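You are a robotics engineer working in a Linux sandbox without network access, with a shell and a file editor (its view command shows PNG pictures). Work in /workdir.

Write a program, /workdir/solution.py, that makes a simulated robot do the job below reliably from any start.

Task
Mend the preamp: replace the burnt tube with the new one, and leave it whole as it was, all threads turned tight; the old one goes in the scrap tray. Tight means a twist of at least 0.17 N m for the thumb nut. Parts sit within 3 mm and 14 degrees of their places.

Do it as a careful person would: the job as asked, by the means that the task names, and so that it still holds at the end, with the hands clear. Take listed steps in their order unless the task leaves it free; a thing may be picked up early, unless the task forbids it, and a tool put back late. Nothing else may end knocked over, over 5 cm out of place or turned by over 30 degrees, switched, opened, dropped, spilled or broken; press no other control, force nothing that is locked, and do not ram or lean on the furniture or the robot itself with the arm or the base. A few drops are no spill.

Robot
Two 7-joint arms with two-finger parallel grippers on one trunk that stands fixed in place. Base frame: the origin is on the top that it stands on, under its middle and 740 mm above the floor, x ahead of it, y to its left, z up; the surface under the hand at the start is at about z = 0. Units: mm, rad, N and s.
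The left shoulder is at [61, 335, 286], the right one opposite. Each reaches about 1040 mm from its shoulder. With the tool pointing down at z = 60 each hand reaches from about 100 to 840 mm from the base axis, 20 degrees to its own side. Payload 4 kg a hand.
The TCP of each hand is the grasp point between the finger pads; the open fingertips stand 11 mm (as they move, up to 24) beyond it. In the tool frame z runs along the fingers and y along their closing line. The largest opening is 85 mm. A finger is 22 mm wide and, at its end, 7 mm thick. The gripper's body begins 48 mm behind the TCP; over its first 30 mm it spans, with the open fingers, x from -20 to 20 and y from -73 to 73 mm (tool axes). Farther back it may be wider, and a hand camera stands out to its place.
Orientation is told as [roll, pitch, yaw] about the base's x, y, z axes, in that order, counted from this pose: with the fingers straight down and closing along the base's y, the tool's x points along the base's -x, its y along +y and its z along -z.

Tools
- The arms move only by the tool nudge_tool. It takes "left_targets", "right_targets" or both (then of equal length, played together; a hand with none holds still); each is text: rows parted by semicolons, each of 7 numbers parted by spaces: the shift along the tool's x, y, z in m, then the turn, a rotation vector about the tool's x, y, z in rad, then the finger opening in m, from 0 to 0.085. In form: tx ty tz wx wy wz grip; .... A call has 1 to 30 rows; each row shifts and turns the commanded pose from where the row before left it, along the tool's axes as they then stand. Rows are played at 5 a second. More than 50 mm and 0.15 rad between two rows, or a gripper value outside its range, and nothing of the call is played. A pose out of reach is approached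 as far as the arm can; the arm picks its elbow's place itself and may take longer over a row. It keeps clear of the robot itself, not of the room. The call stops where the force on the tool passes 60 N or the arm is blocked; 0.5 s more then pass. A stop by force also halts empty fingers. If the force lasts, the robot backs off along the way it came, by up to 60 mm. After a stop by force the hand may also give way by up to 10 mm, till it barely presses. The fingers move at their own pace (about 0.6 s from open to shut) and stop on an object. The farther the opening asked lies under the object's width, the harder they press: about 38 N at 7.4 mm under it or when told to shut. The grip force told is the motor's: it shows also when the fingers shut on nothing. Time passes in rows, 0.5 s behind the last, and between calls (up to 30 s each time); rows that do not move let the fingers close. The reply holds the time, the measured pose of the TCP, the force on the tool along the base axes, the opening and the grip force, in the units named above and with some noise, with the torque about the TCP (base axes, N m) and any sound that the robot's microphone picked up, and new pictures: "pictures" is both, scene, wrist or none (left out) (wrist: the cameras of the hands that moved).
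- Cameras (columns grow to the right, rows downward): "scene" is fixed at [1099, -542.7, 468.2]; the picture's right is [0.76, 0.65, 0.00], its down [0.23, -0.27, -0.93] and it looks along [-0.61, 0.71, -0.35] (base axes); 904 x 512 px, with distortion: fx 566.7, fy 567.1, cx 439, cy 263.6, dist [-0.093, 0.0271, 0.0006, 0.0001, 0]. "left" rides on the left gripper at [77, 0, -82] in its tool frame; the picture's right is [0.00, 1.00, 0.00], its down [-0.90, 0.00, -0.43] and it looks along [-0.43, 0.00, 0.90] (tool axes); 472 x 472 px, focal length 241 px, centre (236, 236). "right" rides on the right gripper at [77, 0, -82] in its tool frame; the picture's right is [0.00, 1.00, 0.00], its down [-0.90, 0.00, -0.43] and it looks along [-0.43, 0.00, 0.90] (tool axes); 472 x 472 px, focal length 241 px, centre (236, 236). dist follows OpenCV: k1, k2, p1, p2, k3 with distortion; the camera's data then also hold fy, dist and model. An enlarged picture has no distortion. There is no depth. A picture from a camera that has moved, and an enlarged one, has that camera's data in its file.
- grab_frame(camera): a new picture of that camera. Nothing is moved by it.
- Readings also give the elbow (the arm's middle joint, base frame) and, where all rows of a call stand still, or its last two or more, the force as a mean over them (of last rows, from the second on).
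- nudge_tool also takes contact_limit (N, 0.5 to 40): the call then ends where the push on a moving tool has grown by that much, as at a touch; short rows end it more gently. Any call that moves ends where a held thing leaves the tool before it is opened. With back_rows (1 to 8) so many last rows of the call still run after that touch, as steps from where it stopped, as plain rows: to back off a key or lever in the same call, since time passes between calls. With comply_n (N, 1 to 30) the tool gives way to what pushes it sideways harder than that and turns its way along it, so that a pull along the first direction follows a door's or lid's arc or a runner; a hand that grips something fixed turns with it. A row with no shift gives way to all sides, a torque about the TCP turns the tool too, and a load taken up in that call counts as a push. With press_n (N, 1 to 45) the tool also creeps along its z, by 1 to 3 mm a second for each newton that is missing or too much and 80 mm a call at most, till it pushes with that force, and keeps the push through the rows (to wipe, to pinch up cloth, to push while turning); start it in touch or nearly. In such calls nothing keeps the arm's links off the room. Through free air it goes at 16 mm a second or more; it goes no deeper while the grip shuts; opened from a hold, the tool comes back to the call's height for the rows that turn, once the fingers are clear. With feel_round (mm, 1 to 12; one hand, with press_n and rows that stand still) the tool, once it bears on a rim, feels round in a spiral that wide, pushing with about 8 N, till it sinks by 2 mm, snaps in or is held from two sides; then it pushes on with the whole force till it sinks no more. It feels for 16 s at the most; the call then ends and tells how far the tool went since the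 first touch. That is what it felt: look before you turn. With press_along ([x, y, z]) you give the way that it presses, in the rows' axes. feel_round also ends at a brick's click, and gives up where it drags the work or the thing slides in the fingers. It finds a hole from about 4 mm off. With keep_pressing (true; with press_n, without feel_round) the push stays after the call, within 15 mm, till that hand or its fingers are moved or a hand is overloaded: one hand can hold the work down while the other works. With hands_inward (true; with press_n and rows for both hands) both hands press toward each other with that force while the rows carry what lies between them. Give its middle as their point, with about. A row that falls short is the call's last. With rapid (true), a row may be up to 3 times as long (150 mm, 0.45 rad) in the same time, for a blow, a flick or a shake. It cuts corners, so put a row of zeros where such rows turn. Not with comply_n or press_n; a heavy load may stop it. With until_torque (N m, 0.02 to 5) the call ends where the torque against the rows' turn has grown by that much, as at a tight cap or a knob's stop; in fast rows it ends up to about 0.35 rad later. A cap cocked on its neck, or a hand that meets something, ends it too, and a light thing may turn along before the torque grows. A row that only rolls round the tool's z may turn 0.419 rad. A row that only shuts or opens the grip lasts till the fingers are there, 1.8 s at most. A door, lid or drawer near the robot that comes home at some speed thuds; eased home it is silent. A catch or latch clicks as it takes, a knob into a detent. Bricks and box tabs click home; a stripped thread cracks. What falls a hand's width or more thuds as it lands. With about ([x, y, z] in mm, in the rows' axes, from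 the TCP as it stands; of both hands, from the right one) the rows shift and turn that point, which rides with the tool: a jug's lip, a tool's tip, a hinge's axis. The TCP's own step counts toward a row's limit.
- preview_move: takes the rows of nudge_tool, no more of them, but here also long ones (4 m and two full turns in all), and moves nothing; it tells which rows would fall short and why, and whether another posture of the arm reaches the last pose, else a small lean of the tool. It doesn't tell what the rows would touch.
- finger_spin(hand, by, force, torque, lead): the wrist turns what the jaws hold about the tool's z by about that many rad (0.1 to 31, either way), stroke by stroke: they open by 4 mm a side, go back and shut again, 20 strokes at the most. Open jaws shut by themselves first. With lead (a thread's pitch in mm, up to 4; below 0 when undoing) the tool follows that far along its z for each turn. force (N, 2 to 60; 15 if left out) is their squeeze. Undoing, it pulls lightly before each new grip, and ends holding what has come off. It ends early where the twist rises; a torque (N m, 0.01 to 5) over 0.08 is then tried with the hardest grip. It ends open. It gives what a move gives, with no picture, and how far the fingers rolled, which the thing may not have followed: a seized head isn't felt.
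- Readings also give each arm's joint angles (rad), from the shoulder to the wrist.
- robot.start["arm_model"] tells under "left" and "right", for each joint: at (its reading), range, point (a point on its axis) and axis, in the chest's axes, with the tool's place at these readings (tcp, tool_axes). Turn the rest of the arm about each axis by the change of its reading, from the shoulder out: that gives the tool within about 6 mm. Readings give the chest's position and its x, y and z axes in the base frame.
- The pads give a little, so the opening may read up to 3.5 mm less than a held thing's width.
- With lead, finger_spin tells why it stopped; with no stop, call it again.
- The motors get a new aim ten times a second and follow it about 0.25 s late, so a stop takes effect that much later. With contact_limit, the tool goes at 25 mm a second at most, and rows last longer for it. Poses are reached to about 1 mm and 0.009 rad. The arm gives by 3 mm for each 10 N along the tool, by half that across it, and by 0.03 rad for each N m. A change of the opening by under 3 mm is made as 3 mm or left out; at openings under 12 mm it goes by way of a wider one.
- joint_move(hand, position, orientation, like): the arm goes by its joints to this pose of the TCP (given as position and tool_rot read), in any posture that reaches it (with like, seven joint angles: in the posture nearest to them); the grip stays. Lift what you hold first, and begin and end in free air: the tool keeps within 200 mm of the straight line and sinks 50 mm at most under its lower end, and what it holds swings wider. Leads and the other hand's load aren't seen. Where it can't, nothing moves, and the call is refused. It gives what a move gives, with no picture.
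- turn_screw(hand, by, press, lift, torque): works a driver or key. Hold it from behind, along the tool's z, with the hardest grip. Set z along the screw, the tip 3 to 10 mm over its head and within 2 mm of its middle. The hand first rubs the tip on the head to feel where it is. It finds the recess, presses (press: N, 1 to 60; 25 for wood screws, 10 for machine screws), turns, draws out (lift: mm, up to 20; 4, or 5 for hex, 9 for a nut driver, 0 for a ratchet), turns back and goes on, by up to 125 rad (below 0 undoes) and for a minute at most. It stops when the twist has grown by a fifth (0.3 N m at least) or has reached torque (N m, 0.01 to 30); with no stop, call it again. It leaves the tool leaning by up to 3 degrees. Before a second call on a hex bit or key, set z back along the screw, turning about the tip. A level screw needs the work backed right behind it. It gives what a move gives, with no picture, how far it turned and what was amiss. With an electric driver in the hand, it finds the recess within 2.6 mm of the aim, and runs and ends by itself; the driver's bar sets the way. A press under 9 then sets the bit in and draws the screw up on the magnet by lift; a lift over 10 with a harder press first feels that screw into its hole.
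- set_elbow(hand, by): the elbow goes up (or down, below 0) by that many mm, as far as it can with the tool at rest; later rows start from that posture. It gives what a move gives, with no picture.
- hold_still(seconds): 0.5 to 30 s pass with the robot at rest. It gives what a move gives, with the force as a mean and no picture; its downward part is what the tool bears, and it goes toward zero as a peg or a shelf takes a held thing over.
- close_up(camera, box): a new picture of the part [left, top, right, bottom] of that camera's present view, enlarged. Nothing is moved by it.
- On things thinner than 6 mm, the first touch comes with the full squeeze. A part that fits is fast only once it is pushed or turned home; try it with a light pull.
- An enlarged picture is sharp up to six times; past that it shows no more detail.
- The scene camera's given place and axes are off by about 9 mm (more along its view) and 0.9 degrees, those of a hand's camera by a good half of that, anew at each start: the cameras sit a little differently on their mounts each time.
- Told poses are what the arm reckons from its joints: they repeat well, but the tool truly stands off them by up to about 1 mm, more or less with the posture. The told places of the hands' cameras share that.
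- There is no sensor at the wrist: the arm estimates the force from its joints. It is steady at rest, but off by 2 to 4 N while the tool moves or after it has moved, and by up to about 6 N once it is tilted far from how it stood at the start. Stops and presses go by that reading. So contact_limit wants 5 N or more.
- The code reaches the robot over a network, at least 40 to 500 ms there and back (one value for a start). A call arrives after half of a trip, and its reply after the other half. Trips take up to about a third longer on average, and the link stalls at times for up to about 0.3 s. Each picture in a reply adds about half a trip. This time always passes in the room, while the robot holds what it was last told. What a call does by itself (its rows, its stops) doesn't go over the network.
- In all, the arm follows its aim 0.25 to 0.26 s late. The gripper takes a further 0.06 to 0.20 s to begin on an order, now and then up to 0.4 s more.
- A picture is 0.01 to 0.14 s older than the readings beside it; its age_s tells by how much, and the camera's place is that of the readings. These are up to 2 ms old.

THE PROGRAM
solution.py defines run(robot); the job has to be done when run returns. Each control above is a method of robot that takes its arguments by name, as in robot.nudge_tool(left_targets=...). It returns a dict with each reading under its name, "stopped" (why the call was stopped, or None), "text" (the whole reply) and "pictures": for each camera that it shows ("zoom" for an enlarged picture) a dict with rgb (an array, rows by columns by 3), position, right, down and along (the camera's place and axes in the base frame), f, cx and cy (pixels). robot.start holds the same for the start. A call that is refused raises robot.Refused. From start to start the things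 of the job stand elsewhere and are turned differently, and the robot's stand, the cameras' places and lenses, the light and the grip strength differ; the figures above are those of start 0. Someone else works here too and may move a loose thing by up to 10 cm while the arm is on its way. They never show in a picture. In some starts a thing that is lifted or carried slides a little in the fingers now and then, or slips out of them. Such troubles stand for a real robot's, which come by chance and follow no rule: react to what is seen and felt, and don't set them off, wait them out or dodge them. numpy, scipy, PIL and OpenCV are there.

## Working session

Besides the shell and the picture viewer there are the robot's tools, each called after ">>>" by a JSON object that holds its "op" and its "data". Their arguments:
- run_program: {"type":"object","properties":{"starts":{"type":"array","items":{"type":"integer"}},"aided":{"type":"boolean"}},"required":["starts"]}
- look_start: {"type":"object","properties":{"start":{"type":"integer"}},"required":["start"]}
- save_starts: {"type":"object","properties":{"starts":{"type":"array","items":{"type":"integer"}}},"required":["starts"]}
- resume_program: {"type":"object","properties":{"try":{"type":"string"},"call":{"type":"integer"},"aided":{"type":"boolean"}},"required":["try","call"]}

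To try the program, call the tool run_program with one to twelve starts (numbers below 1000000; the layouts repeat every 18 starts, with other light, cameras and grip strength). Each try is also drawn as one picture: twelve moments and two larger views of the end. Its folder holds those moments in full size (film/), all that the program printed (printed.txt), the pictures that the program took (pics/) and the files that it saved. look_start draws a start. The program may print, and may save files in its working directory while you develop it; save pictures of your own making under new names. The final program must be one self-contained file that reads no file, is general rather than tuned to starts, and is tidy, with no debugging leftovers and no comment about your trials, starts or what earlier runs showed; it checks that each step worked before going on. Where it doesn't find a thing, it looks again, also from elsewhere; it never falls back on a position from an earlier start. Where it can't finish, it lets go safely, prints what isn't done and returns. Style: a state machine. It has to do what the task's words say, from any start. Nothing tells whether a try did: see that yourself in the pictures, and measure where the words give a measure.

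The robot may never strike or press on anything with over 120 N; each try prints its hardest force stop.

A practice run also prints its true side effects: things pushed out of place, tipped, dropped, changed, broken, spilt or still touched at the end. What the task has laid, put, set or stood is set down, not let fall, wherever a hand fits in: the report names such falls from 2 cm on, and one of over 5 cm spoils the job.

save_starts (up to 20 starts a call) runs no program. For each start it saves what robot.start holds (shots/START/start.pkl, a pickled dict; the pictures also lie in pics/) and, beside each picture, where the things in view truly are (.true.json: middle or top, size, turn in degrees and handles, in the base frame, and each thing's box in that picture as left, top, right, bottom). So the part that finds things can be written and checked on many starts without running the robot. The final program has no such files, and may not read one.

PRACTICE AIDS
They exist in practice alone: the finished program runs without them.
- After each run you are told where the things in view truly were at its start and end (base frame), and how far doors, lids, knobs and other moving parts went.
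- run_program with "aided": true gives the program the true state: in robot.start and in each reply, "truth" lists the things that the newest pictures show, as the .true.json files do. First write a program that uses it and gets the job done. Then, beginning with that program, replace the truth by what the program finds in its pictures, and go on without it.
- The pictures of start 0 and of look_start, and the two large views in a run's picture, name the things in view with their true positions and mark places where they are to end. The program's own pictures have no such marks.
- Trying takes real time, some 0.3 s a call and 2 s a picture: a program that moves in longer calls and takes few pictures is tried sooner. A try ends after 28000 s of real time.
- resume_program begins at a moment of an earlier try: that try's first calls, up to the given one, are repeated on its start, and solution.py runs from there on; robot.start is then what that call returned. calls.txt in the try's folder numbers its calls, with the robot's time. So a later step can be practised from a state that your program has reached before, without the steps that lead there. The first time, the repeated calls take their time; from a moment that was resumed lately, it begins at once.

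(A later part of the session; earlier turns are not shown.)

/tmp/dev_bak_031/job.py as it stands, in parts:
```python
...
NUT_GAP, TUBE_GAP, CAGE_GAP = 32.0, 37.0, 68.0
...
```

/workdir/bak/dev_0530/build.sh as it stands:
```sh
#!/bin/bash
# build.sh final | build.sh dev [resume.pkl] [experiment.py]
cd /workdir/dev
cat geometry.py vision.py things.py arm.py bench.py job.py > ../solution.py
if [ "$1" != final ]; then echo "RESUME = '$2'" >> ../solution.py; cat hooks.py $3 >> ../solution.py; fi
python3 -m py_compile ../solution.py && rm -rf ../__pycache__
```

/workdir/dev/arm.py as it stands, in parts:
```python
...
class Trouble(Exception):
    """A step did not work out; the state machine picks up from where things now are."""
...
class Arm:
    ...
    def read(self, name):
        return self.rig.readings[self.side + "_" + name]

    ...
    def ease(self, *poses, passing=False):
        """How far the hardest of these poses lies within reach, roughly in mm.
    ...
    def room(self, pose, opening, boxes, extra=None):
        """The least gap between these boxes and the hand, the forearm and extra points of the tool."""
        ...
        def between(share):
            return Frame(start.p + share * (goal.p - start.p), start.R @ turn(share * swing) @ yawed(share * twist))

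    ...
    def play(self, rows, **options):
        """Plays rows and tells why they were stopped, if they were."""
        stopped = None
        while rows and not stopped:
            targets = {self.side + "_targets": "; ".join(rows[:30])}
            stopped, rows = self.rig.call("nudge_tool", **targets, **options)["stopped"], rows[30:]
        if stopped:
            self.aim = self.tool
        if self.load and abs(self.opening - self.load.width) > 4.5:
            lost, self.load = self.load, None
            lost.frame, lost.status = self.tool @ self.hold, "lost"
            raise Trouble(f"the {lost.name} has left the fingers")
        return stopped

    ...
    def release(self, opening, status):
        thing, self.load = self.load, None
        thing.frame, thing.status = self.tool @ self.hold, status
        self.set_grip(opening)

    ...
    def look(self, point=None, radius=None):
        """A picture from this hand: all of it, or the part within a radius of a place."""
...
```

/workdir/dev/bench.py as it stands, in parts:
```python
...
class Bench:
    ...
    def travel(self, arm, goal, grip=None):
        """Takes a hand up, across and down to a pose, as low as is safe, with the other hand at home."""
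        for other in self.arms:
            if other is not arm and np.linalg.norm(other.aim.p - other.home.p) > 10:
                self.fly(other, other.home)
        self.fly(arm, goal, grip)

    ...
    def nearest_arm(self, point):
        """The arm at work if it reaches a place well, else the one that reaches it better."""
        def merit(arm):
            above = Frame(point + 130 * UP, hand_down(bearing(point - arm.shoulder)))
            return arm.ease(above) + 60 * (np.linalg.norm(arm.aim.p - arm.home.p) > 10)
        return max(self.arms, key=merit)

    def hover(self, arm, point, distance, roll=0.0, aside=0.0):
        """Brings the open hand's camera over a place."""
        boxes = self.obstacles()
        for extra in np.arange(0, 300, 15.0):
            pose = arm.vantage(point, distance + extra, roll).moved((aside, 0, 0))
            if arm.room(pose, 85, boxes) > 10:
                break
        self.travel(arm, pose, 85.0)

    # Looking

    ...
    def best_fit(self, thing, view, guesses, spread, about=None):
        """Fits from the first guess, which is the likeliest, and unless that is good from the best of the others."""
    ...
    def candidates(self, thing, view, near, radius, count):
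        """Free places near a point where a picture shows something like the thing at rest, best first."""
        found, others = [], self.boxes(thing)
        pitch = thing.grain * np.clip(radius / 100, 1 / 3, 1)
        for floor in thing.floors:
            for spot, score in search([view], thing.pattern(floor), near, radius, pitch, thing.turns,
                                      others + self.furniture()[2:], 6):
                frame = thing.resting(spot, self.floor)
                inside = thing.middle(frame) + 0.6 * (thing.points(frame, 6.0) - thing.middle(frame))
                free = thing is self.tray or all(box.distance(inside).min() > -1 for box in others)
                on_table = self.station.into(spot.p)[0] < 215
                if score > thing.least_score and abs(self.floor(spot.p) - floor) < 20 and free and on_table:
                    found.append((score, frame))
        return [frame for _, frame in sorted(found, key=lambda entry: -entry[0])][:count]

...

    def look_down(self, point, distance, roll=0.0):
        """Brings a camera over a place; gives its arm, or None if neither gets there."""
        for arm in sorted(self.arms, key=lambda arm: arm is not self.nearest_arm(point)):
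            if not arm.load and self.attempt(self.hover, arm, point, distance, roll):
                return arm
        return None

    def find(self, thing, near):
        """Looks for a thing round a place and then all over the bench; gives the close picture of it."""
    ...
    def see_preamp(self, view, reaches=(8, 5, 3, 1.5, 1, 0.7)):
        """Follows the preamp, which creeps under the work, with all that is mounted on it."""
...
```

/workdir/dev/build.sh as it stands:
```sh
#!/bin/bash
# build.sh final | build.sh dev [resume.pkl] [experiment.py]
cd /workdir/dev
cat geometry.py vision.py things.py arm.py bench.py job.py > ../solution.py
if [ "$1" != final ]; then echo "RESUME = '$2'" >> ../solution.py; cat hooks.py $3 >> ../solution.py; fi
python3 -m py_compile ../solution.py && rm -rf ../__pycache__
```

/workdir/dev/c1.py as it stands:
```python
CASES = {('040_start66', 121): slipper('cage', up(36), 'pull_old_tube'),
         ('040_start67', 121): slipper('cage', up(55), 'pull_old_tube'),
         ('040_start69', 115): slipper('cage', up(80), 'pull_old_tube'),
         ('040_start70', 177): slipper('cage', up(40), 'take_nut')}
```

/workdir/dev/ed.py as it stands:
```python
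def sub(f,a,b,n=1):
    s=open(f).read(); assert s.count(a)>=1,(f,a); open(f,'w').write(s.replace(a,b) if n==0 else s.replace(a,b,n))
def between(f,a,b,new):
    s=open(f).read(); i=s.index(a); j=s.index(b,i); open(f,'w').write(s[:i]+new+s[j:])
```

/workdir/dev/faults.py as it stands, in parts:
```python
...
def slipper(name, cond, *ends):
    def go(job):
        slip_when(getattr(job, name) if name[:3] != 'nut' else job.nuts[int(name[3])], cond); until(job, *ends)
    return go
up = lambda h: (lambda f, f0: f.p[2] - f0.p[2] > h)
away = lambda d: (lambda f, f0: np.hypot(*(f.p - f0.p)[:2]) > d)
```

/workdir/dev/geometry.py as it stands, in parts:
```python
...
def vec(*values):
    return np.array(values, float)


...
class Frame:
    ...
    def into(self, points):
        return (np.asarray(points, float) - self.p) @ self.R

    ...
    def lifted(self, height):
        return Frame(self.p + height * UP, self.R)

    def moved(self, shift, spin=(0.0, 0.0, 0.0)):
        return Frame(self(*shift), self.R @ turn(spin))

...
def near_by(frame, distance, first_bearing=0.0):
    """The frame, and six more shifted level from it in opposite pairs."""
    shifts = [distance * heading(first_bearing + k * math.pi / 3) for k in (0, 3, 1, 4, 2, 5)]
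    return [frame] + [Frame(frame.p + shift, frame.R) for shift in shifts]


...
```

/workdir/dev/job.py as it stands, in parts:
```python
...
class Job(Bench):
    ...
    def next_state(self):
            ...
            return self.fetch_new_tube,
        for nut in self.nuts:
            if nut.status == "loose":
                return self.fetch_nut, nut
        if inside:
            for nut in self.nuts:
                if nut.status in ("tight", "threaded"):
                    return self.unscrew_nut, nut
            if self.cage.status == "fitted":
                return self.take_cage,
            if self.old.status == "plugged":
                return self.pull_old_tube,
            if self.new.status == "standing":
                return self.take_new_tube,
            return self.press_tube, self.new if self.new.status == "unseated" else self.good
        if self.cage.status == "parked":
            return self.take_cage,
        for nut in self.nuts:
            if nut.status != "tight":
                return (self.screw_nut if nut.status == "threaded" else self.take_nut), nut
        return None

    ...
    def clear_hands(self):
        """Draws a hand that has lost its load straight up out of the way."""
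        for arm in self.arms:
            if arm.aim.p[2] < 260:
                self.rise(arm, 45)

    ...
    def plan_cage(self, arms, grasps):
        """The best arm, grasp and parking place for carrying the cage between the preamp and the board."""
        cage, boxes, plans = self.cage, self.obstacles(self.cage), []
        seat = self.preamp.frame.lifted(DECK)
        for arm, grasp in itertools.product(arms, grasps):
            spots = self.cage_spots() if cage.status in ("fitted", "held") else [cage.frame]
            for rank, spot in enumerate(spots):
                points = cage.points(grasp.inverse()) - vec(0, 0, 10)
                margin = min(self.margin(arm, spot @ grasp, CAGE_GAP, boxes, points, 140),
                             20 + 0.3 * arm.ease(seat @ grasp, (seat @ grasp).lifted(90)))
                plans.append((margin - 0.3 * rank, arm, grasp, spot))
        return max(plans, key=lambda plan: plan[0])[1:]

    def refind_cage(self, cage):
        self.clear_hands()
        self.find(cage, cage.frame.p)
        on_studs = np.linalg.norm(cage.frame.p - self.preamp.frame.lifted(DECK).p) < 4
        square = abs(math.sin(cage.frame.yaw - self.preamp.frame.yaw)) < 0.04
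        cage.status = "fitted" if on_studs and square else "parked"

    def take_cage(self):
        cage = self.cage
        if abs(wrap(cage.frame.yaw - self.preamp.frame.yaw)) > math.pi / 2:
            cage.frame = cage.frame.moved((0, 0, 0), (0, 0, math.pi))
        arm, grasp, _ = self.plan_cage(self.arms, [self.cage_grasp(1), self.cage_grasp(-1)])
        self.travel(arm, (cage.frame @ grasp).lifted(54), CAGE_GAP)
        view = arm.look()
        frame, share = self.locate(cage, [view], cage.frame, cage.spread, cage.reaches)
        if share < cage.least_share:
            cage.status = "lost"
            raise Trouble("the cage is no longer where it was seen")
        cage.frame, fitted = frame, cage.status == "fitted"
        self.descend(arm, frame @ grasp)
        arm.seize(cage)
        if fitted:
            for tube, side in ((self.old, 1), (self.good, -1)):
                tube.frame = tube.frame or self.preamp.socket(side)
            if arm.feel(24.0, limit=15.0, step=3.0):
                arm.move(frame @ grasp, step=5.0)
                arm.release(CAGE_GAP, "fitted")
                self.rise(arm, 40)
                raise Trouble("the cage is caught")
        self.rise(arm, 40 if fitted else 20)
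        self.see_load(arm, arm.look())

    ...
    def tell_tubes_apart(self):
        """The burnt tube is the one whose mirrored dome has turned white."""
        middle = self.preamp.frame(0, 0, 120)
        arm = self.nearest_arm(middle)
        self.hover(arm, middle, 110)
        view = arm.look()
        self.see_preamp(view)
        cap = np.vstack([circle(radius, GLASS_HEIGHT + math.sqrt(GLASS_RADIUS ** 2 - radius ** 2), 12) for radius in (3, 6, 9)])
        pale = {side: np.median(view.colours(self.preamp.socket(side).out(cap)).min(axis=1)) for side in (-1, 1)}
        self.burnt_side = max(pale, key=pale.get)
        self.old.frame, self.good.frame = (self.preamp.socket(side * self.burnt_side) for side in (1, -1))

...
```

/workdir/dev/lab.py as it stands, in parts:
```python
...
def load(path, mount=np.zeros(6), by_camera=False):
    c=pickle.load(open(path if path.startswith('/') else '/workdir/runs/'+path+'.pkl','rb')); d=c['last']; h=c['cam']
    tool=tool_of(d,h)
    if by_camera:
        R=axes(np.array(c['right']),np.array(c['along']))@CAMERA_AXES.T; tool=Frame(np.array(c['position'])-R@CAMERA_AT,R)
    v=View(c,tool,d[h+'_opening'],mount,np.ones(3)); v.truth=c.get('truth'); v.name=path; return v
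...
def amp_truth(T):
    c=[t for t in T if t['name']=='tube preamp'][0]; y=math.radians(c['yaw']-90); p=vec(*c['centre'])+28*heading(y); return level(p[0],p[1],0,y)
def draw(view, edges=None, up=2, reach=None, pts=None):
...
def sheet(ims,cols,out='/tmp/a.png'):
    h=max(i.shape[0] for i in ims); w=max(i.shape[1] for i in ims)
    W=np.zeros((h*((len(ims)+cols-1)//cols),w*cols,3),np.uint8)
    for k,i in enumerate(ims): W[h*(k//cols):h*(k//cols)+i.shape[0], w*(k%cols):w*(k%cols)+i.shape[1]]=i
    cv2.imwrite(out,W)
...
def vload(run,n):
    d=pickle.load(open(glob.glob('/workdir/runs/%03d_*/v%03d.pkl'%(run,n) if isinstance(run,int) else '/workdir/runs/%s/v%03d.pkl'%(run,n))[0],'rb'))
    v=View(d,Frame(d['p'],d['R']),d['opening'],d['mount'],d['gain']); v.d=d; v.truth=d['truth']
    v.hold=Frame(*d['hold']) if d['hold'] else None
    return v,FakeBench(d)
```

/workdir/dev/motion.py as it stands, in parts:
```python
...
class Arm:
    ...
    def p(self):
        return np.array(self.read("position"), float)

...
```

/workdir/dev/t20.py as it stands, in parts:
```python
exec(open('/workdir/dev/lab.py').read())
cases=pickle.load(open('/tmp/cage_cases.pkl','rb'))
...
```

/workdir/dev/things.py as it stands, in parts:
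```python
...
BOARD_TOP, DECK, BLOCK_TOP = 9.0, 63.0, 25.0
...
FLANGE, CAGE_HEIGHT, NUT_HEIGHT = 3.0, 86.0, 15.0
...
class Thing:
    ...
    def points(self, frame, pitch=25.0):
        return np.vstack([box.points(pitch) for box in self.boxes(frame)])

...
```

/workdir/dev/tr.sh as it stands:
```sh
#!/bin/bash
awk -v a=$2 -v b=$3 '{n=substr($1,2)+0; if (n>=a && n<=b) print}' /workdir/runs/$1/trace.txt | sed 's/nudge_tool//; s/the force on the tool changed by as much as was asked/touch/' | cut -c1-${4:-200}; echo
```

View /tmp/a.png

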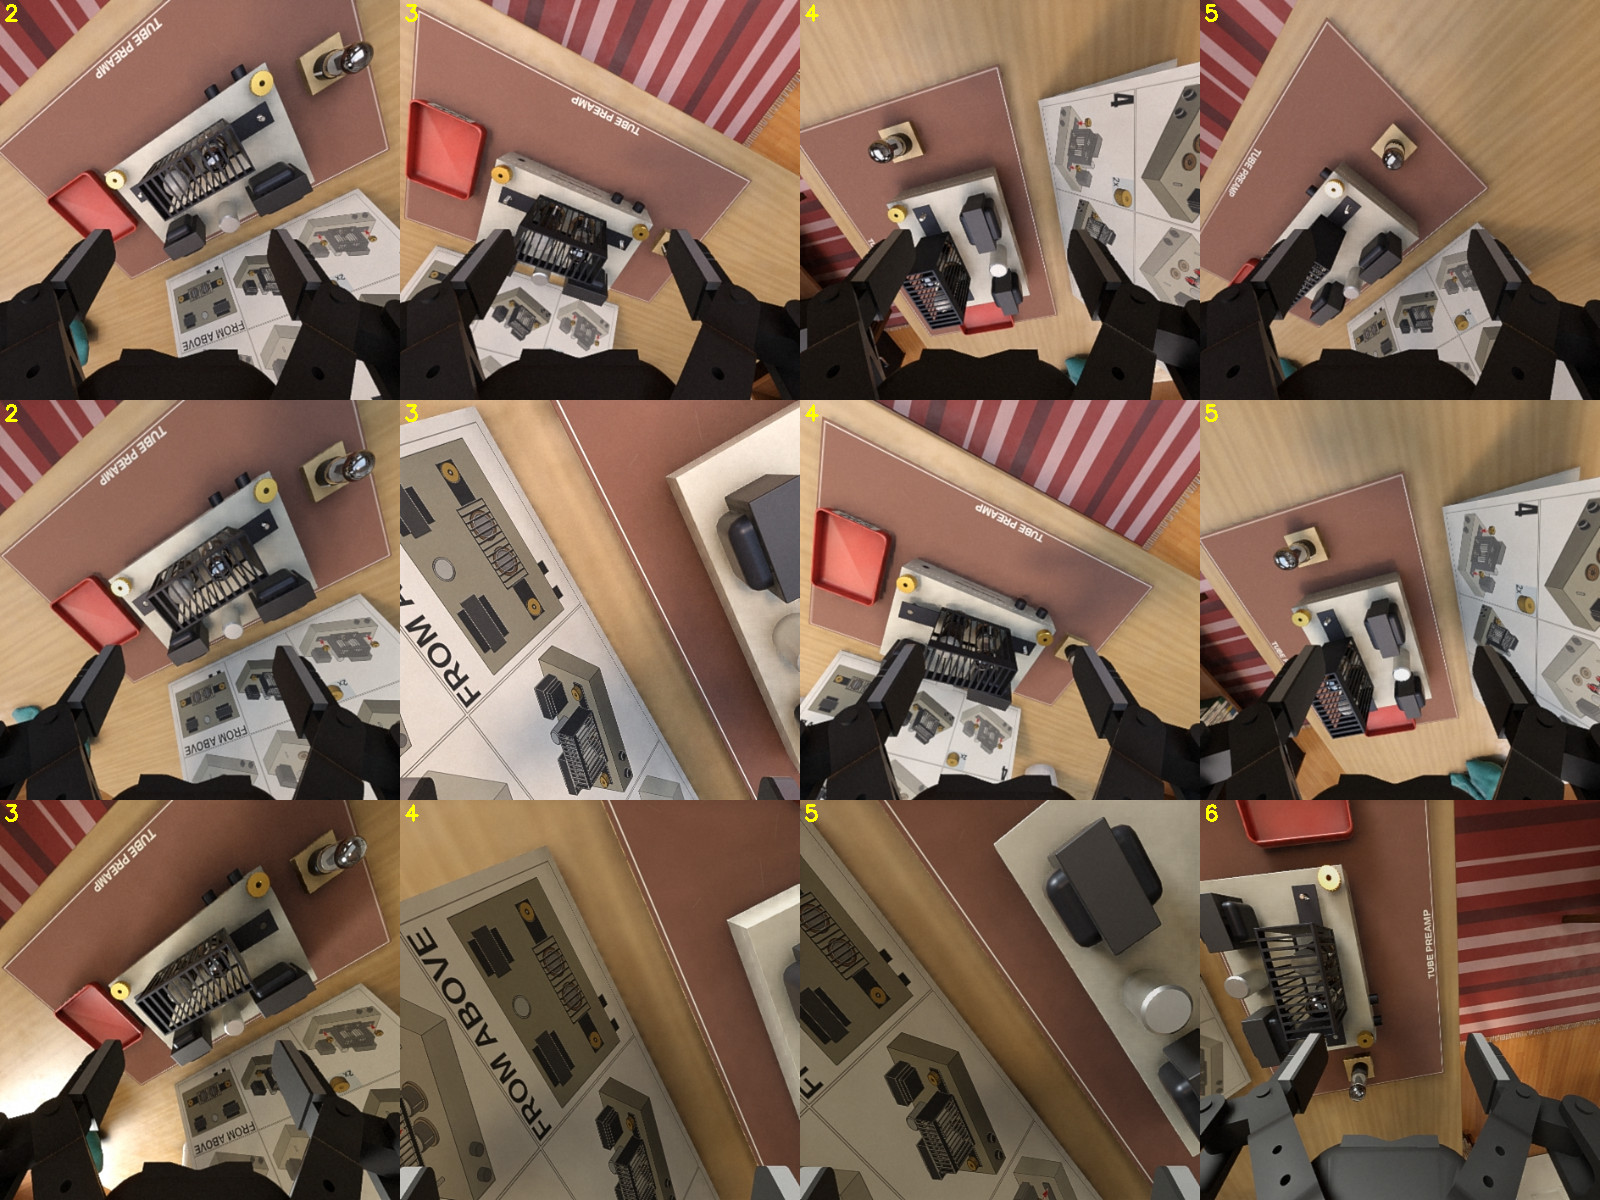

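```bash
cd /workdir/dev; ./tr.sh 041_start66 138 144 260; python3 - <<'E'
from ed import *
between('job.py','    def refind_cage(self, cage):','    def take_cage(self):','''    def refind_cage(self, cage):
        """Finds out whether the cage sits on its studs, is perched on their tips, or stands somewhere else."""
        self.clear_hands()
        seat = self.preamp.frame.lifted(DECK)
        if np.hypot(*(cage.frame.p - seat.p)[:2]) < 60:
            view = self.look_at(seat(0, 0, CAGE_HEIGHT / 2), 170)
            perches = [seat.moved((0, 0, rise), (tilt, 0, yaw)) for yaw in (0, 0.06, -0.06)
                       for rise, tilt in ((0, 0), (8.5, 0.09), (8.5, -0.09), (17, 0))]
            guesses = [guess for perch in perches for guess in near_by(perch, 5.0)]
            frame, share = self.best_fit(cage, view, guesses, (3, 3, 4, 0.04, 0.04, 0.04))
            if share > 0.7:
                seated = np.linalg.norm(cage.points(frame) - cage.points(seat), axis=1).max() < 5
                cage.frame, cage.status = (seat, "fitted") if seated else (frame, "perched")
                return
        self.find(cage, cage.frame.p)
        cage.status = "parked"

''')
sub('job.py','''            if self.cage.status == "fitted":
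                return self.take_cage,''','''            if self.cage.status != "parked":
                return self.take_cage,''')
sub('job.py','''        if self.cage.status == "parked":
            return self.take_cage,
        for nut''','''        if self.cage.status != "fitted":
            return self.take_cage,
        for nut''')
sub('job.py','cage.status in ("fitted", "held") else [cage.frame]','cage.status != "parked" else [cage.frame]')
sub('job.py','''        cage.frame, fitted = frame, cage.status == "fitted"
''','''        cage.frame, status = frame, cage.status
''')
sub('job.py','''        if fitted:
            for tube''','''        if status != "parked":
            for tube''')
sub('job.py','''                arm.release(CAGE_GAP, "fitted")
                self.rise(arm, 40)''','''                arm.release(CAGE_GAP, status)
                self.rise(arm, 40)''')
sub('job.py','self.rise(arm, 40 if fitted else 20)','self.rise(arm, 20 if status == "parked" else 40)')
sub('bench.py','''    def look_down(self''','''    def look_at(self, point, distance):
        """A picture of a place from above."""
        arm = self.nearest_arm(point)
        self.hover(arm, point, distance)
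        return arm.look()

    def look_down(self''')
sub('job.py','''        middle = self.preamp.frame(0, 0, 120)
        arm = self.nearest_arm(middle)
        self.hover(arm, middle, 110)
        view = arm.look()
        self.see_preamp(view)
        cap =''','''        view = self.look_at(self.preamp.frame(0, 0, 120), 110)
        self.see_preamp(view)
        cap =''')
sub('job.py','''        arm = self.nearest_arm(middle)
        self.hover(arm, middle, 110)
        self.see_preamp(arm.look())
''','''        self.see_preamp(self.look_at(middle, 110))
        arm = self.nearest_arm(middle)
''')
sub('arm.py','''        if stopped:
            self.aim = self.tool
        if self.load and abs(self.opening - self.load.width) > 4.5:
''','''        emptied = self.load and abs(self.opening - self.load.width) > 4.5
        if stopped or emptied:
            self.aim = self.tool
        if emptied:
''')
E
./build.sh dev "" "faults.py c1.py"
```

```text
c139 t465.7  left 11 {} p [ 503.1 -140.   259.1] yaw -0.82 tilt 0.00 off [-0.9 -0.5 -0.9] 0.005 F [-1.   0.1 -2.1] Mz -0.06 o 85.2 g 0.0 j [ 0.63  1.01 -0.87  0.55  0.72  1.74 -0.22] | 
c141 t473.7  left 30 {} p [188.9 220.6 325.4] yaw 1.53 tilt 0.70 off [ 86.5 -98.2  72.3] 1.110 F [ 1.4  0.  -2.5] Mz -0.02 o 85.2 g 0.1 j [-0.33  0.61 -2.96  2.4   0.63  1.82  2.  ] | 
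c142 t474.6  left 12 {} p [187.6 222.2 325.3] yaw 1.52 tilt 0.70 off [ 85.2 -96.6  72.2] 1.095 F [ 0.6 -1.3 -2.8] Mz 0.11 o 85.2 g 0.0 j [-0.33  0.6  -2.95  2.4   0.62  1.83  2.  ] | 
c143 t476.9  left 4 {} p [187.1 222.1 400.3] yaw 1.51 tilt 0.70 off [-0.5 -0.1  0.3] 0.006 F [-1.  -0.6 -2.3] Mz -0.21 o 85.2 g 0.1 j [-0.58  0.62 -3.06  2.17  0.68  1.94  2.32] | 
c144 t485.1 joint_move left 1 {'hand': 'left', 'position': [520.0, 490.0, 400.0], 'orientation': [0.0, 0.0, 3.141592653589793], 'like': [-0.33, 0.6, 0.0, 0.9, 0.0, 1.6, 0.33]} p [519.8 490.6 400.5] yaw -0.00 tilt 0.01 off [332.2 268.4   0.5] 1.718 F [-0.5 -0.2
```

>>> {"op": "resume_program", "data": {"try": "040_start66", "call": 121}}

```text
start 66: the program ran to its end; ended at 490 s after 34 calls; force stops 0; side effects: none; picture: runs/045_start66/film.png
truly, at the start (base frame, mm): tube cage middle [505.0, 60.0, 106.0], turned 90.0 degrees; tube middle [505.0, 35.0, 96.0], turned 90.0 degrees; tube middle [454.0, -102.0, 24.0], turned -58.0 degrees; thumb nut middle [505.0, -34.0, 73.0], turned 90.0 degrees; thumb nut middle [505.0, 154.0, 73.0], turned 90.0 degrees; burnt tube middle [505.0, 85.0, 96.0], turned 90.0 degrees; scrap tray top [510.0, 275.0, 13.0], turned 90.0 degrees; preamp leaflet middle [200.0, 69.0, 133.0], turned 90.0 degrees; tube preamp middle [477.0, 60.0, 61.0], turned 90.0 degrees
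truly, at the end (base frame, mm): tube cage middle [617.0, 59.0, 52.0], turned 90.0 degrees; tube middle [505.0, 35.0, 96.0], turned 90.0 degrees; tube middle [508.0, -139.0, 54.0], turned -178.0 degrees; thumb nut middle [539.0, -49.0, 71.0], turned -18.0 degrees; thumb nut middle [540.0, 170.0, 71.0], turned -16.0 degrees; burnt tube middle [505.0, 85.0, 96.0], turned 90.0 degrees; scrap tray middle [510.0, 275.0, 20.0], turned 90.0 degrees; teal band shirt middle [301.0, 631.0, 35.0], its own corners (two of the hem, then the upper outer ends) [[241.0, 607.0, 1.0], [292.0, 654.0, 1.0], [407.0, 620.0, 1.0], [326.0, 592.0, 1.0]], the middle of its top edge [317.0, 610.0, 77.0], 17% lying open
take_cage: the cage has left the fingers
```

>>> {"op": "resume_program", "data": {"try": "040_start67", "call": 121}}

```text
start 67: the program ran to its end; ended at 477 s after 34 calls; force stops 0; side effects: none; picture: runs/046_start67/film.png
truly, at the start (base frame, mm): tube cage middle [505.0, 60.0, 106.0], turned 90.0 degrees; tube middle [505.0, 35.0, 96.0], turned 90.0 degrees; tube middle [414.0, -157.0, 24.0], turned -33.0 degrees; thumb nut middle [505.0, -34.0, 73.0], turned 90.0 degrees; thumb nut middle [505.0, 154.0, 73.0], turned 90.0 degrees; burnt tube middle [505.0, 85.0, 96.0], turned 90.0 degrees; scrap tray top [510.0, 275.0, 13.0], turned 90.0 degrees; preamp leaflet middle [200.0, 69.0, 133.0], turned 90.0 degrees; tube preamp middle [477.0, 60.0, 61.0], turned 90.0 degrees; scrap tray middle [510.0, 275.0, 20.0], turned 90.0 degrees; brown work board middle [510.0, 70.0, 13.0], turned 90.0 degrees
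truly, at the end (base frame, mm): tube cage middle [618.0, 61.0, 52.0], turned 90.0 degrees; tube middle [505.0, 35.0, 96.0], turned 90.0 degrees; tube middle [511.0, -138.0, 54.0], turned -135.0 degrees; thumb nut middle [540.0, -50.0, 71.0], turned -15.0 degrees; thumb nut middle [538.0, 170.0, 71.0], turned -11.0 degrees; burnt tube middle [505.0, 85.0, 96.0], turned 90.0 degrees; scrap tray top [510.0, 275.0, 13.0], turned 90.0 degrees; scrap tray middle [510.0, 275.0, 20.0], turned 90.0 degrees; teal band shirt middle [301.0, 631.0, 35.0], its own corners (two of the hem, then the upper outer ends) [[241.0, 607.0, 1.0], [292.0, 654.0, 1.0], [407.0, 620.0, 1.0], [326.0, 592.0, 1.0]], the middle of its top edge [317.0, 610.0, 77.0], 17% lying open
take_cage: the cage has left the fingers
```

>>> {"op": "resume_program", "data": {"try": "040_start69", "call": 115}}

```text
start 69: the program ran to its end; ended at 482 s after 36 calls; force stops 0; side effects: none; picture: runs/047_start69/film.png
truly, at the start (base frame, mm): tube cage middle [505.0, 10.0, 106.0], turned 90.0 degrees; tube middle [505.0, -15.0, 96.0], turned 90.0 degrees; tube middle [554.0, -276.0, 19.0], turned -85.0 degrees; thumb nut middle [505.0, -84.0, 73.0], turned 90.0 degrees; thumb nut middle [505.0, 104.0, 73.0], turned 90.0 degrees; burnt tube middle [505.0, 35.0, 96.0], turned 90.0 degrees; scrap tray top [510.0, 225.0, 13.0], turned 90.0 degrees; tube preamp middle [477.0, 10.0, 61.0], turned 90.0 degrees; scrap tray middle [510.0, 225.0, 20.0], turned 90.0 degrees; preamp leaflet middle [200.0, 20.0, 133.0], turned 90.0 degrees; brown work board middle [510.0, 20.0, 13.0], turned 90.0 degrees
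truly, at the end (base frame, mm): tube cage middle [618.0, 62.0, 52.0], turned 91.0 degrees; tube middle [505.0, -15.0, 96.0], turned 90.0 degrees; tube middle [512.0, -189.0, 54.0], turned -76.0 degrees; thumb nut middle [541.0, -100.0, 71.0], turned 55.0 degrees; thumb nut middle [540.0, 120.0, 71.0], turned 49.0 degrees; burnt tube middle [505.0, 35.0, 96.0], turned 90.0 degrees; teal band shirt middle [301.0, 581.0, 35.0], its own corners (two of the hem, then the upper outer ends) [[241.0, 557.0, 1.0], [291.0, 604.0, 1.0], [407.0, 571.0, 1.0], [325.0, 542.0, 1.0]], the middle of its top edge [317.0, 560.0, 77.0], 17% lying open; scrap tray middle [510.0, 225.0, 20.0], turned 90.0 degrees
park_cage: the cage has left the fingers
```

```bash
cd /workdir/dev; python3 - <<'E'
from ed import *
sub('bench.py','on_table = self.station.into(spot.p)[0] < 215','on_table = -200 < self.station.into(spot.p)[0] < 215')
sub('bench.py','''            if arm.room(pose, 85, boxes) > 10:
                break
        self.travel(arm, pose, 85.0)''','''            if arm.room(pose, 85, boxes) > 10:
                break
        if arm.ease(pose) < 0:
            raise Trouble(f"the {arm.side} hand cannot look there")
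        self.travel(arm, pose, 85.0)''')
E
cat > c1.py <<'E'
CASES = {('040_start66', 136): slipper('old', up(20), 'take_new_tube'),
         ('040_start67', 146): slipper('old', away(60), 'take_new_tube'),
         ('040_start69', 152): slipper('new', up(20), 'take_cage'),
         ('040_start70', 167): slipper('new', away(110), 'take_cage'),
         ('040_start77', 184): slipper('new', away(190), 'take_cage')}
E
./build.sh dev "" "faults.py c1.py"
```

```text
(no output)
```

>>> {"op": "resume_program", "data": {"try": "040_start66", "call": 136}}

```text
start 66: the program ran to its end; ended at 507 s after 26 calls; force stops 0; side effects: none; picture: runs/048_start66/film.png
truly, at the start (base frame, mm): tube cage middle [505.0, 60.0, 106.0], turned 90.0 degrees; tube middle [505.0, 35.0, 96.0], turned 90.0 degrees; tube middle [454.0, -102.0, 24.0], turned -58.0 degrees; thumb nut middle [505.0, -34.0, 73.0], turned 90.0 degrees; thumb nut middle [505.0, 154.0, 73.0], turned 90.0 degrees; burnt tube middle [505.0, 85.0, 96.0], turned 90.0 degrees; scrap tray top [510.0, 275.0, 13.0], turned 90.0 degrees; preamp leaflet middle [200.0, 69.0, 133.0], turned 90.0 degrees; tube preamp middle [477.0, 60.0, 61.0], turned 90.0 degrees
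truly, at the end (base frame, mm): tube cage middle [617.0, 61.0, 52.0], turned 90.0 degrees; tube middle [505.0, 35.0, 96.0], turned 90.0 degrees; tube middle [508.0, -139.0, 54.0], turned -178.0 degrees; thumb nut middle [539.0, -49.0, 71.0], turned -18.0 degrees; thumb nut middle [540.0, 170.0, 71.0], turned -16.0 degrees; burnt tube middle [509.0, 275.0, 28.0], turned -87.0 degrees; scrap tray top [510.0, 275.0, 13.0], turned 90.0 degrees; scrap tray middle [510.0, 275.0, 20.0], turned 90.0 degrees; teal band shirt middle [301.0, 631.0, 35.0], its own corners (two of the hem, then the upper outer ends) [[241.0, 607.0, 1.0], [292.0, 654.0, 1.0], [407.0, 620.0, 1.0], [326.0, 592.0, 1.0]], the middle of its top edge [317.0, 610.0, 77.0], 17% lying open
pull_old_tube: fault: still held
```

>>> {"op": "resume_program", "data": {"try": "040_start67", "call": 146}}

```text
start 67: the program ran to its end; ended at 554 s after 50 calls; force stops 0; side effects: none; picture: runs/049_start67/film.png
truly, at the start (base frame, mm): tube cage middle [505.0, 60.0, 106.0], turned 90.0 degrees; tube middle [505.0, 35.0, 96.0], turned 90.0 degrees; tube middle [414.0, -157.0, 24.0], turned -33.0 degrees; thumb nut middle [505.0, -34.0, 73.0], turned 90.0 degrees; thumb nut middle [505.0, 154.0, 73.0], turned 90.0 degrees; burnt tube middle [505.0, 85.0, 96.0], turned 90.0 degrees; scrap tray top [510.0, 275.0, 13.0], turned 90.0 degrees; preamp leaflet middle [200.0, 69.0, 133.0], turned 90.0 degrees; tube preamp middle [477.0, 60.0, 61.0], turned 90.0 degrees; scrap tray middle [510.0, 275.0, 20.0], turned 90.0 degrees; brown work board middle [510.0, 70.0, 13.0], turned 90.0 degrees
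truly, at the end (base frame, mm): tube cage middle [617.0, 62.0, 52.0], turned 90.0 degrees; tube middle [505.0, 35.0, 96.0], turned 90.0 degrees; tube middle [511.0, -138.0, 54.0], turned -135.0 degrees; thumb nut middle [540.0, -50.0, 71.0], turned -15.0 degrees; thumb nut middle [538.0, 170.0, 71.0], turned -11.0 degrees; burnt tube middle [464.0, 80.0, 78.0], turned 154.0 degrees; scrap tray top [510.0, 275.0, 13.0], turned 90.0 degrees; scrap tray middle [510.0, 275.0, 20.0], turned 90.0 degrees; teal band shirt middle [301.0, 631.0, 35.0], its own corners (two of the hem, then the upper outer ends) [[241.0, 607.0, 1.0], [292.0, 654.0, 1.0], [407.0, 620.0, 1.0], [326.0, 592.0, 1.0]], the middle of its top edge [317.0, 610.0, 77.0], 17% lying open
scrap_old_tube: the burnt tube has left the fingers
hover: the left hand cannot look there
fetch_old_tube: the fingers find no room round the burnt tube
fetch_old_tube: the fingers find no room round the burnt tube
fetch_old_tube: the fingers find no room round the burnt tube
fetch_old_tube: the fingers find no room round the burnt tube
fetch_old_tube: the fingers find no room round the burnt tube
Not done: the burnt tube is loose, not scrapped; the new tube is standing, not plugged; the cage is parked, not fitted; the right thumb nut is parked, not tight; the left thumb nut is parked, not tight.
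```

>>> {"op": "resume_program", "data": {"try": "040_start69", "call": 152}}

```text
start 69: the program ran to its end; ended at 569 s after 49 calls; force stops 0; side effects: none; picture: runs/050_start69/film.png
truly, at the start (base frame, mm): tube cage middle [505.0, 10.0, 106.0], turned 90.0 degrees; tube middle [505.0, -15.0, 96.0], turned 90.0 degrees; tube middle [554.0, -276.0, 19.0], turned -85.0 degrees; thumb nut middle [505.0, -84.0, 73.0], turned 90.0 degrees; thumb nut middle [505.0, 104.0, 73.0], turned 90.0 degrees; burnt tube middle [505.0, 35.0, 96.0], turned 90.0 degrees; scrap tray top [510.0, 225.0, 13.0], turned 90.0 degrees; tube preamp middle [477.0, 10.0, 61.0], turned 90.0 degrees; scrap tray middle [510.0, 225.0, 20.0], turned 90.0 degrees; preamp leaflet middle [200.0, 20.0, 133.0], turned 90.0 degrees; brown work board middle [510.0, 20.0, 13.0], turned 90.0 degrees
truly, at the end (base frame, mm): tube cage middle [618.0, 62.0, 52.0], turned 91.0 degrees; tube middle [505.0, -15.0, 96.0], turned 90.0 degrees; tube middle [505.0, 35.0, 96.0], turned 90.0 degrees; thumb nut middle [540.0, -100.0, 71.0], turned 55.0 degrees; thumb nut middle [539.0, 120.0, 71.0], turned 49.0 degrees; burnt tube middle [510.0, 223.0, 28.0], turned -86.0 degrees; scrap tray top [510.0, 225.0, 13.0], turned 90.0 degrees; teal band shirt middle [301.0, 581.0, 35.0], its own corners (two of the hem, then the upper outer ends) [[241.0, 557.0, 1.0], [291.0, 604.0, 1.0], [407.0, 571.0, 1.0], [325.0, 542.0, 1.0]], the middle of its top edge [317.0, 560.0, 77.0], 17% lying open; scrap tray middle [510.0, 225.0, 20.0], turned 90.0 degrees
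take_new_tube: fault: still held
plug_new_tube: the new tube does not go down into its place
```

>>> {"op": "resume_program", "data": {"try": "040_start70", "call": 167}}

```text
start 70: the program ran to its end; ended at 687 s after 58 calls; force stops 0; side effects: none; picture: runs/051_start70/film.png
truly, at the start (base frame, mm): tube cage middle [555.0, 10.0, 106.0], turned 90.0 degrees; tube middle [555.0, -15.0, 96.0], turned 90.0 degrees; tube middle [473.0, -225.0, 24.0], turned 49.0 degrees; thumb nut middle [555.0, -84.0, 73.0], turned 90.0 degrees; thumb nut middle [555.0, 104.0, 73.0], turned 90.0 degrees; burnt tube middle [555.0, 35.0, 96.0], turned 90.0 degrees; scrap tray top [552.0, 202.0, 13.0], turned -87.0 degrees; scrap tray middle [552.0, 202.0, 20.0], turned -87.0 degrees; preamp leaflet middle [250.0, 20.0, 133.0], turned 90.0 degrees; tube preamp middle [527.0, 10.0, 61.0], turned 90.0 degrees; brown work board middle [560.0, 20.0, 13.0], turned 90.0 degrees
truly, at the end (base frame, mm): tube cage middle [668.0, 109.0, 52.0], turned 90.0 degrees; tube middle [555.0, -15.0, 96.0], turned 90.0 degrees; tube middle [555.0, 35.0, 96.0], turned 90.0 degrees; thumb nut middle [591.0, -99.0, 71.0], turned -16.0 degrees; thumb nut middle [591.0, 119.0, 71.0], turned -86.0 degrees; burnt tube middle [550.0, 201.0, 28.0], turned -84.0 degrees; scrap tray top [552.0, 202.0, 13.0], turned -87.0 degrees; teal band shirt middle [351.0, 581.0, 35.0], its own corners (two of the hem, then the upper outer ends) [[291.0, 557.0, 1.0], [341.0, 604.0, 1.0], [457.0, 571.0, 1.0], [375.0, 542.0, 1.0]], the middle of its top edge [367.0, 560.0, 77.0], 17% lying open; scrap tray middle [552.0, 202.0, 20.0], turned -87.0 degrees
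plug_new_tube: the new tube has left the fingers
```

>>> {"op": "resume_program", "data": {"try": "040_start77", "call": 184}}

```text
start 77: the program ran to its end; ended at 1092 s after 230 calls; force stops 0; side effects: none; picture: runs/052_start77/film.png
truly, at the start (base frame, mm): tube cage middle [456.0, 46.0, 106.0], turned 135.0 degrees; tube middle [474.0, 28.0, 96.0], turned 135.0 degrees; tube middle [731.0, -155.0, 15.0], turned 170.0 degrees; thumb nut middle [523.0, -21.0, 73.0], turned 135.0 degrees; thumb nut middle [390.0, 112.0, 73.0], turned 135.0 degrees; burnt tube middle [438.0, 64.0, 96.0], turned 135.0 degrees; scrap tray top [308.0, 202.0, 13.0], turned 135.0 degrees; preamp leaflet middle [234.0, -162.0, 133.0], turned 135.0 degrees; tube preamp middle [436.0, 26.0, 61.0], turned 135.0 degrees; scrap tray middle [308.0, 202.0, 20.0], turned 135.0 degrees; brown work board middle [453.0, 57.0, 13.0], turned 135.0 degrees
truly, at the end (base frame, mm): tube cage middle [537.0, 124.0, 52.0], turned 135.0 degrees; tube middle [474.0, 28.0, 96.0], turned 135.0 degrees; tube middle [451.0, 55.0, 109.0], turned 136.0 degrees; thumb nut middle [558.0, -7.0, 71.0], turned 97.0 degrees; thumb nut middle [403.0, 147.0, 71.0], turned 94.0 degrees; burnt tube middle [306.0, 201.0, 28.0], turned -42.0 degrees; scrap tray top [307.0, 201.0, 13.0], turned 135.0 degrees
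plug_new_tube: the new tube has left the fingers
hover: the left hand cannot look there
hover: the right hand did not get to its pose: it fell short
hover: the left hand did not get to its pose: it fell short
refind_tube: the new tube is nowhere to be seen
hover: the left hand cannot look there
refind_tube: the new tube is nowhere to be seen
hover: the left hand cannot look there
hover: the right hand did not get to its pose: it fell short
hover: the left hand did not get to its pose: it fell short
refind_tube: the new tube is nowhere to be seen
hover: the right hand did not get to its pose: it fell short
hover: the left hand cannot look there
hover: the left hand cannot look there
refind_tube: the new tube is nowhere to be seen
hover: the left hand cannot look there
hover: the right hand did not get to its pose: it fell short
hover: the left hand did not get to its pose: it fell short
refind_tube: the new tube is nowhere to be seen
Not done: the new tube is lost, not plugged; the cage is parked, not fitted; the right thumb nut is parked, not tight; the left thumb nut is parked, not tight.
```

```bash
cd /workdir/dev; head -12 ../runs/052_start77/log.txt;  head -14 ../runs/049_start67/log.txt; cat ../runs/050_start69/log.txt | cut -c1-130; cat > /tmp/t.py <<'E'
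exec(open('/workdir/dev/lab.py').read())
ims=[]
for run,ns in (('052_start77',(1,2,3,4)),('049_start67',(1,2,3,4))):
  for n in ns:
    v,b=vload(run,n)
    im=cv2.resize(draw(v,up=1),(450,450)); cv2.putText(im,str(n),(4,20),0,0.7,(0,255,255),2); ims.append(im)
sheet(ims,4)
E
python3 /tmp/t.py
```

```text
c184 t544 plug_new_tube right
   c185 right [454.9  49.7 246.2] [ 0.7 -0.3  0.2] 40.0 HEARD thud 
   FAULT at [455.   50.2 179.2]
   !! c186 the new tube has left the fingers
c186 t550 refind_tube new tube
   fit001 v001 refind_tube:new_tube 0.28 [-0.4 -7.5 -0.4] [2.9 0.3 0. ] 
   fit002 v008 recognise:new_tube 0.37 [-2.4 -1.   4.4] [ 6.7 -3.2 -0. ] 
   !! c206 the left hand cannot look there
   fit003 v011 recognise:new_tube 0.35 [ -1.4   1.7 -18.5] [-178.4    0.     3.3] 
   fit004 v013 recognise:new_tube 0.38 [  1.7   1.  -17.8] [172.4   0.    3.9] 
   !! c218 the right hand did not get to its pose: it fell short
   !! c222 the left hand did not get to its pose: it fell short
c146 t462 scrap_old_tube left
   FAULT at [490.8 153.1 107.2]
   !! c148 the burnt tube has left the fingers
c148 t466 refind_tube burnt tube
   fit001 v002 recognise:burnt_tube 0.45 [  0.8  -1.4 -25.5] [174.5   0.    1.1] 
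   fit002 v003 recognise:burnt_tube 0.24 [0.7 1.8 0.8] [-3.3  0.7  0. ] 
   fit003 v005 recognise:burnt_tube 0.41 [  0.7  -0.5 -25.9] [177.8   0.    1.9] 
   fit004 v006 recognise:burnt_tube 0.24 [-0.5  5.4  0. ] [ 1.5 -1.1  0. ] 
   fit005 v008 recognise:burnt_tube 0.43 [  0.4  -1.1 -26.2] [176.    0.    0.9] 
   fit006 v009 recognise:burnt_tube 0.17 [ -0.4   2.1 -25.4] [-172.6    0.     0.5] 
   !! c167 the left hand cannot look there
   fit007 v011 recognise:burnt_tube 0.94 [-0.8  1.3 -4.9] [-0.2 -0.2  0. ] 
c173 t519 fetch_old_tube
   fit008 v013 recognise:burnt_tube 0.88 [-1.6  0.4 -4.3] [-0.3 -1.  -0. ] 
c152 t484 take_new_tube
   fit001 v001 take_new_tube:new_tube 0.84 [ 0.3 -0.4  0.1] [ 0.4 -1.1  0. ] 
   fit002 v001 take_new_tube:new_tube 0.82 [ 0.11  0.03  0.07  0.04 -0.13]
   fit003 v002 take_new_tube:new_tube 0.86 [-0.   0.7 -0. ] [ 0.4  1.7 -0. ] 
   fit004 v002 take_new_tube:new_tube 0.79 [ 0.41 -0.6  -0.33 -0.28 -0.2 ]
   fit005 v003 take_new_tube:new_tube 0.78 [-0.6  0.1  0. ] [-1.6 -0.1 -0. ] 
   fit006 v003 take_new_tube:new_tube 0.76 [ 0.47  0.56 -0.46  1.03 -0.24]
   fit007 v004 take_new_tube:new_tube 0.86 [-0.1  0.4  0.1] [-0.7  1.1  0. ] 
   fit008 v004 take_new_tube:new_tube 0.76 [ 0.32  0.02 -0.06  0.38 -0.45]
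   fit009 v005 take_new_tube:new_tube 0.87 [ 0.11  0.53  0.09  0.39 -0.03]
   FAULT at [ 512.2 -189.7   46.6]
   !! c171 fault: still held
c171 t520 plug_new_tube right
   fit010 v006 see_preamp:preamp 1.00 [2.6  0.19 0.08]
   fit011 v007 see_load:new_tube 0.71 [ 0.9  0.5 19.2] [-0.4 -0.5  0. ] SLID
   c177 right [506.3  34.2 155.3] [-0.6 -1.1  0.7] 24.0  stopped in row 12 (right hand): touch
   c184 right [507.5  37.1 166.9] [-0.5 -2.1  0.3] 24.0  stopped in row 5 (right hand): touch
   c187 right [504.1  32.4 167. ] [-1.6 -1.2  0.2] 24.0  stopped in row 5 (right hand): touch
   !! c189 the new tube does not go down into its place
c189 t549 plug_new_tube right
   fit012 v008 see_preamp:preamp 0.88 [-1.79 -0.03  0.03]
   fit013 v009 see_load:new_tube 0.85 [-1.   0.3  1.7] [-0.3  0.8  0. ] 
   c195 right [506.1  35.7 155.3] [ 0.3 -1.6  0.4] 24.0  stopped in row 14 (right hand): touch
   c196 right [506.1  34.4 154.7] [-0.5 -3.5 -0.5] 24.0 HEARD snap stopped in row 13 (right hand): touch
c198 t562 take_cage
reached take_cage
end c201 t569 [('cage', 'parked'), ('new tube', 'plugged'), ('good tube', 'plugged'), ('burnt tube', 'scrapped'), ('right thumb nu
```

View /tmp/a.png

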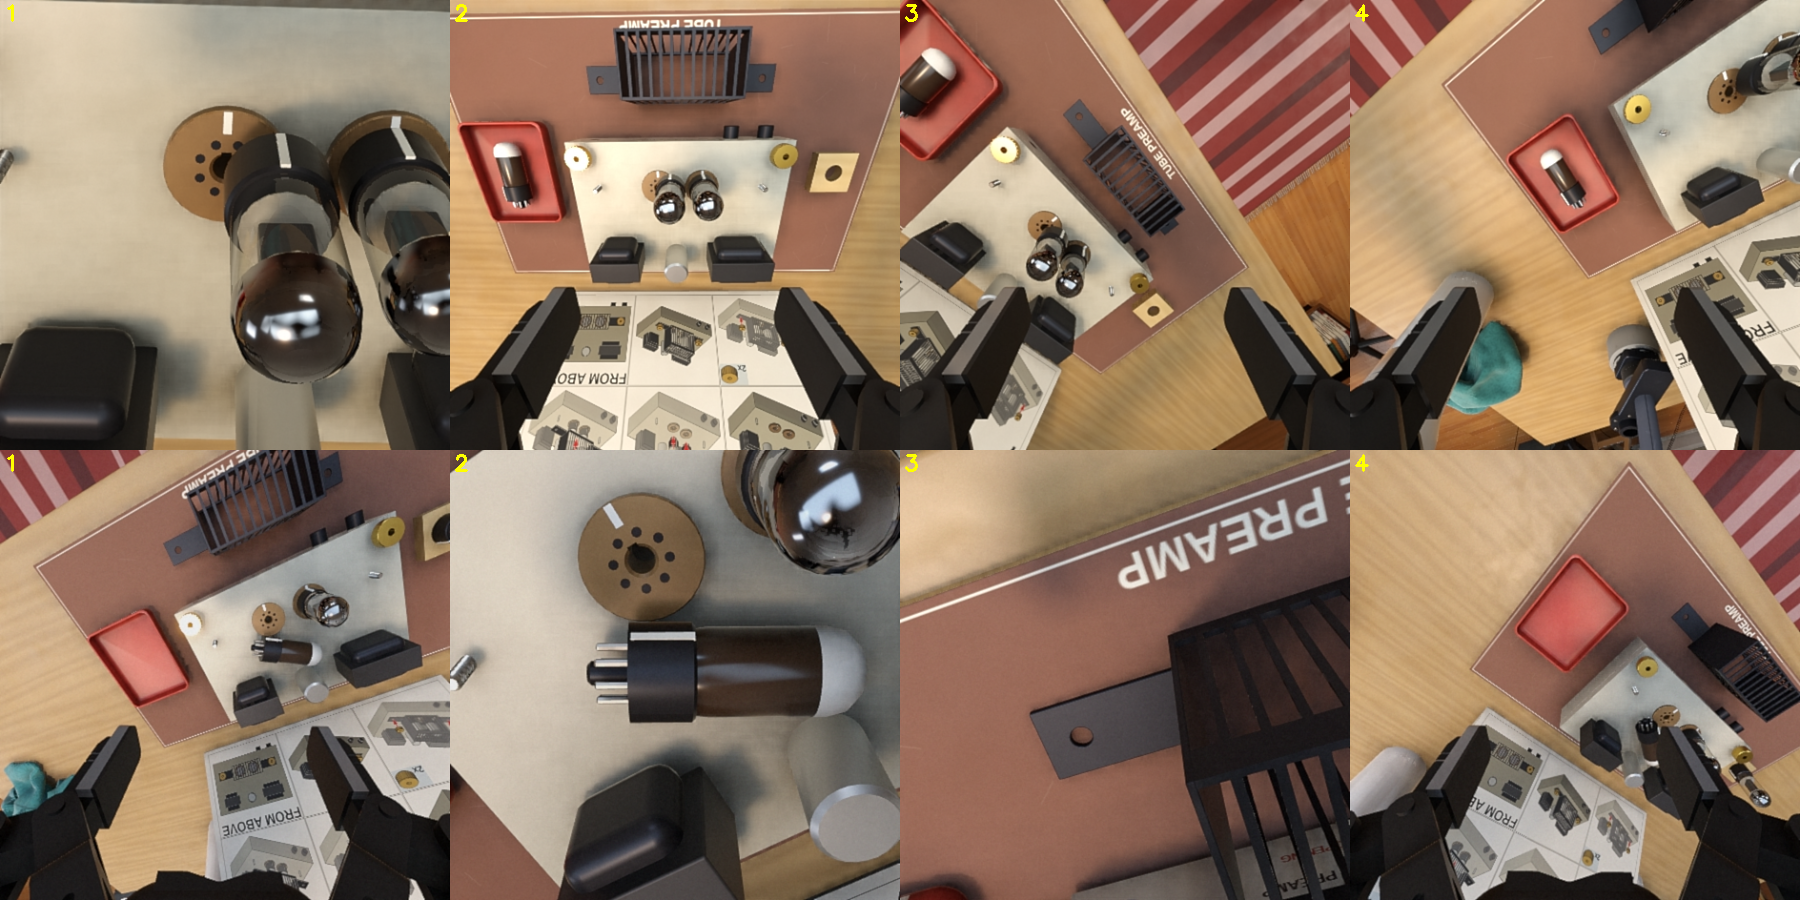

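```bash
cd /workdir/dev; ls ../shots | sort -n | tr '\n' ' '; cat > t21.py <<'E'
exec(open('/workdir/dev/lab.py').read())
rows=[]
for s in sorted(map(int,os.listdir('/workdir/shots'))):
    T=[]
    for f in glob.glob('/workdir/shots/%d/pics/*.true.json'%s):
        t=json.load(open(f)); T+= t if isinstance(t,list) else t.get('things',t)
    try: A=amp_truth(T)
    except Exception: print(s,'no amp'); continue
    tubes=[t for t in T if t['name']=='tube' and t['centre'][2]<80]
    tray=[t for t in T if t['name']=='scrap tray']
    tr=tray and A.into(vec(*(tray[0].get('centre') or tray[0].get('top'))))[:2].round()
    rows.append((s%18,s,A.p[:2].round(),round(math.degrees(A.yaw)),tubes and (A.into(tubes[0]['centre']).round(),round(tubes[0]['yaw']-math.degrees(A.yaw))),tr))
for r in sorted(rows,key=lambda r:r[:2]): print(*r)
E
python3 t21.py
```

```text
0 1 2 3 4 5 6 7 8 9 10 11 12 13 14 15 16 17 0 0 [555.  10.] 0 (array([  29., -250.,   24.]), -90) [  5. 215.]
1 1 [555.  60.] 0 (array([  44., -293.,   19.]), -156) [  5. 215.]
2 2 [555.  10.] 0 (array([ -33., -179.,   24.]), -12) [  5. 215.]
3 3 [555.  10.] 0 (array([ -92., -223.,   24.]), -141) [  5. 215.]
4 4 [555. -40.] 0 (array([ -48., -306.,   15.]), -96) [  5. 215.]
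5 5 [456.  46.] 45 (array([  53., -337.,   15.]), 125) [  6. 215.]
6 6 [555.  60.] 0 (array([  80., -182.,   24.]), -93) [  5. 215.]
7 7 [555. 110.] 0 (array([   7., -403.,   15.]), 96) [  5. 215.]
8 8 [505.  60.] 0 (array([ -63., -259.,   22.]), -145) [  5. 215.]
9 9 [505.  10.] 0 (array([ -71., -204.,   24.]), -93) [  5. 215.]
10 10 [456.  46.] 45 (array([  37., -284.,   19.]), -33) [  6. 215.]
11 11 [456.  46.] 45 (array([ -26., -291.,   15.]), -167) [  6. 215.]
12 12 [505.  60.] 0 (array([ -51., -162.,   24.]), -58) [  5. 215.]
13 13 [505.  60.] 0 (array([ -91., -217.,   24.]), -33) [  5. 215.]
14 14 [555.  10.] 0 (array([ -51., -224.,   24.]), 151) [  5. 215.]
15 15 [505.  10.] 0 (array([  49., -286.,   19.]), -85) [  5. 215.]
16 16 [555.  10.] 0 (array([ -82., -235.,   24.]), 49) [ -3. 192.]
17 17 [456.  46.] 45 (array([  17., -309.,   15.]), -91) [  6. 215.]
```

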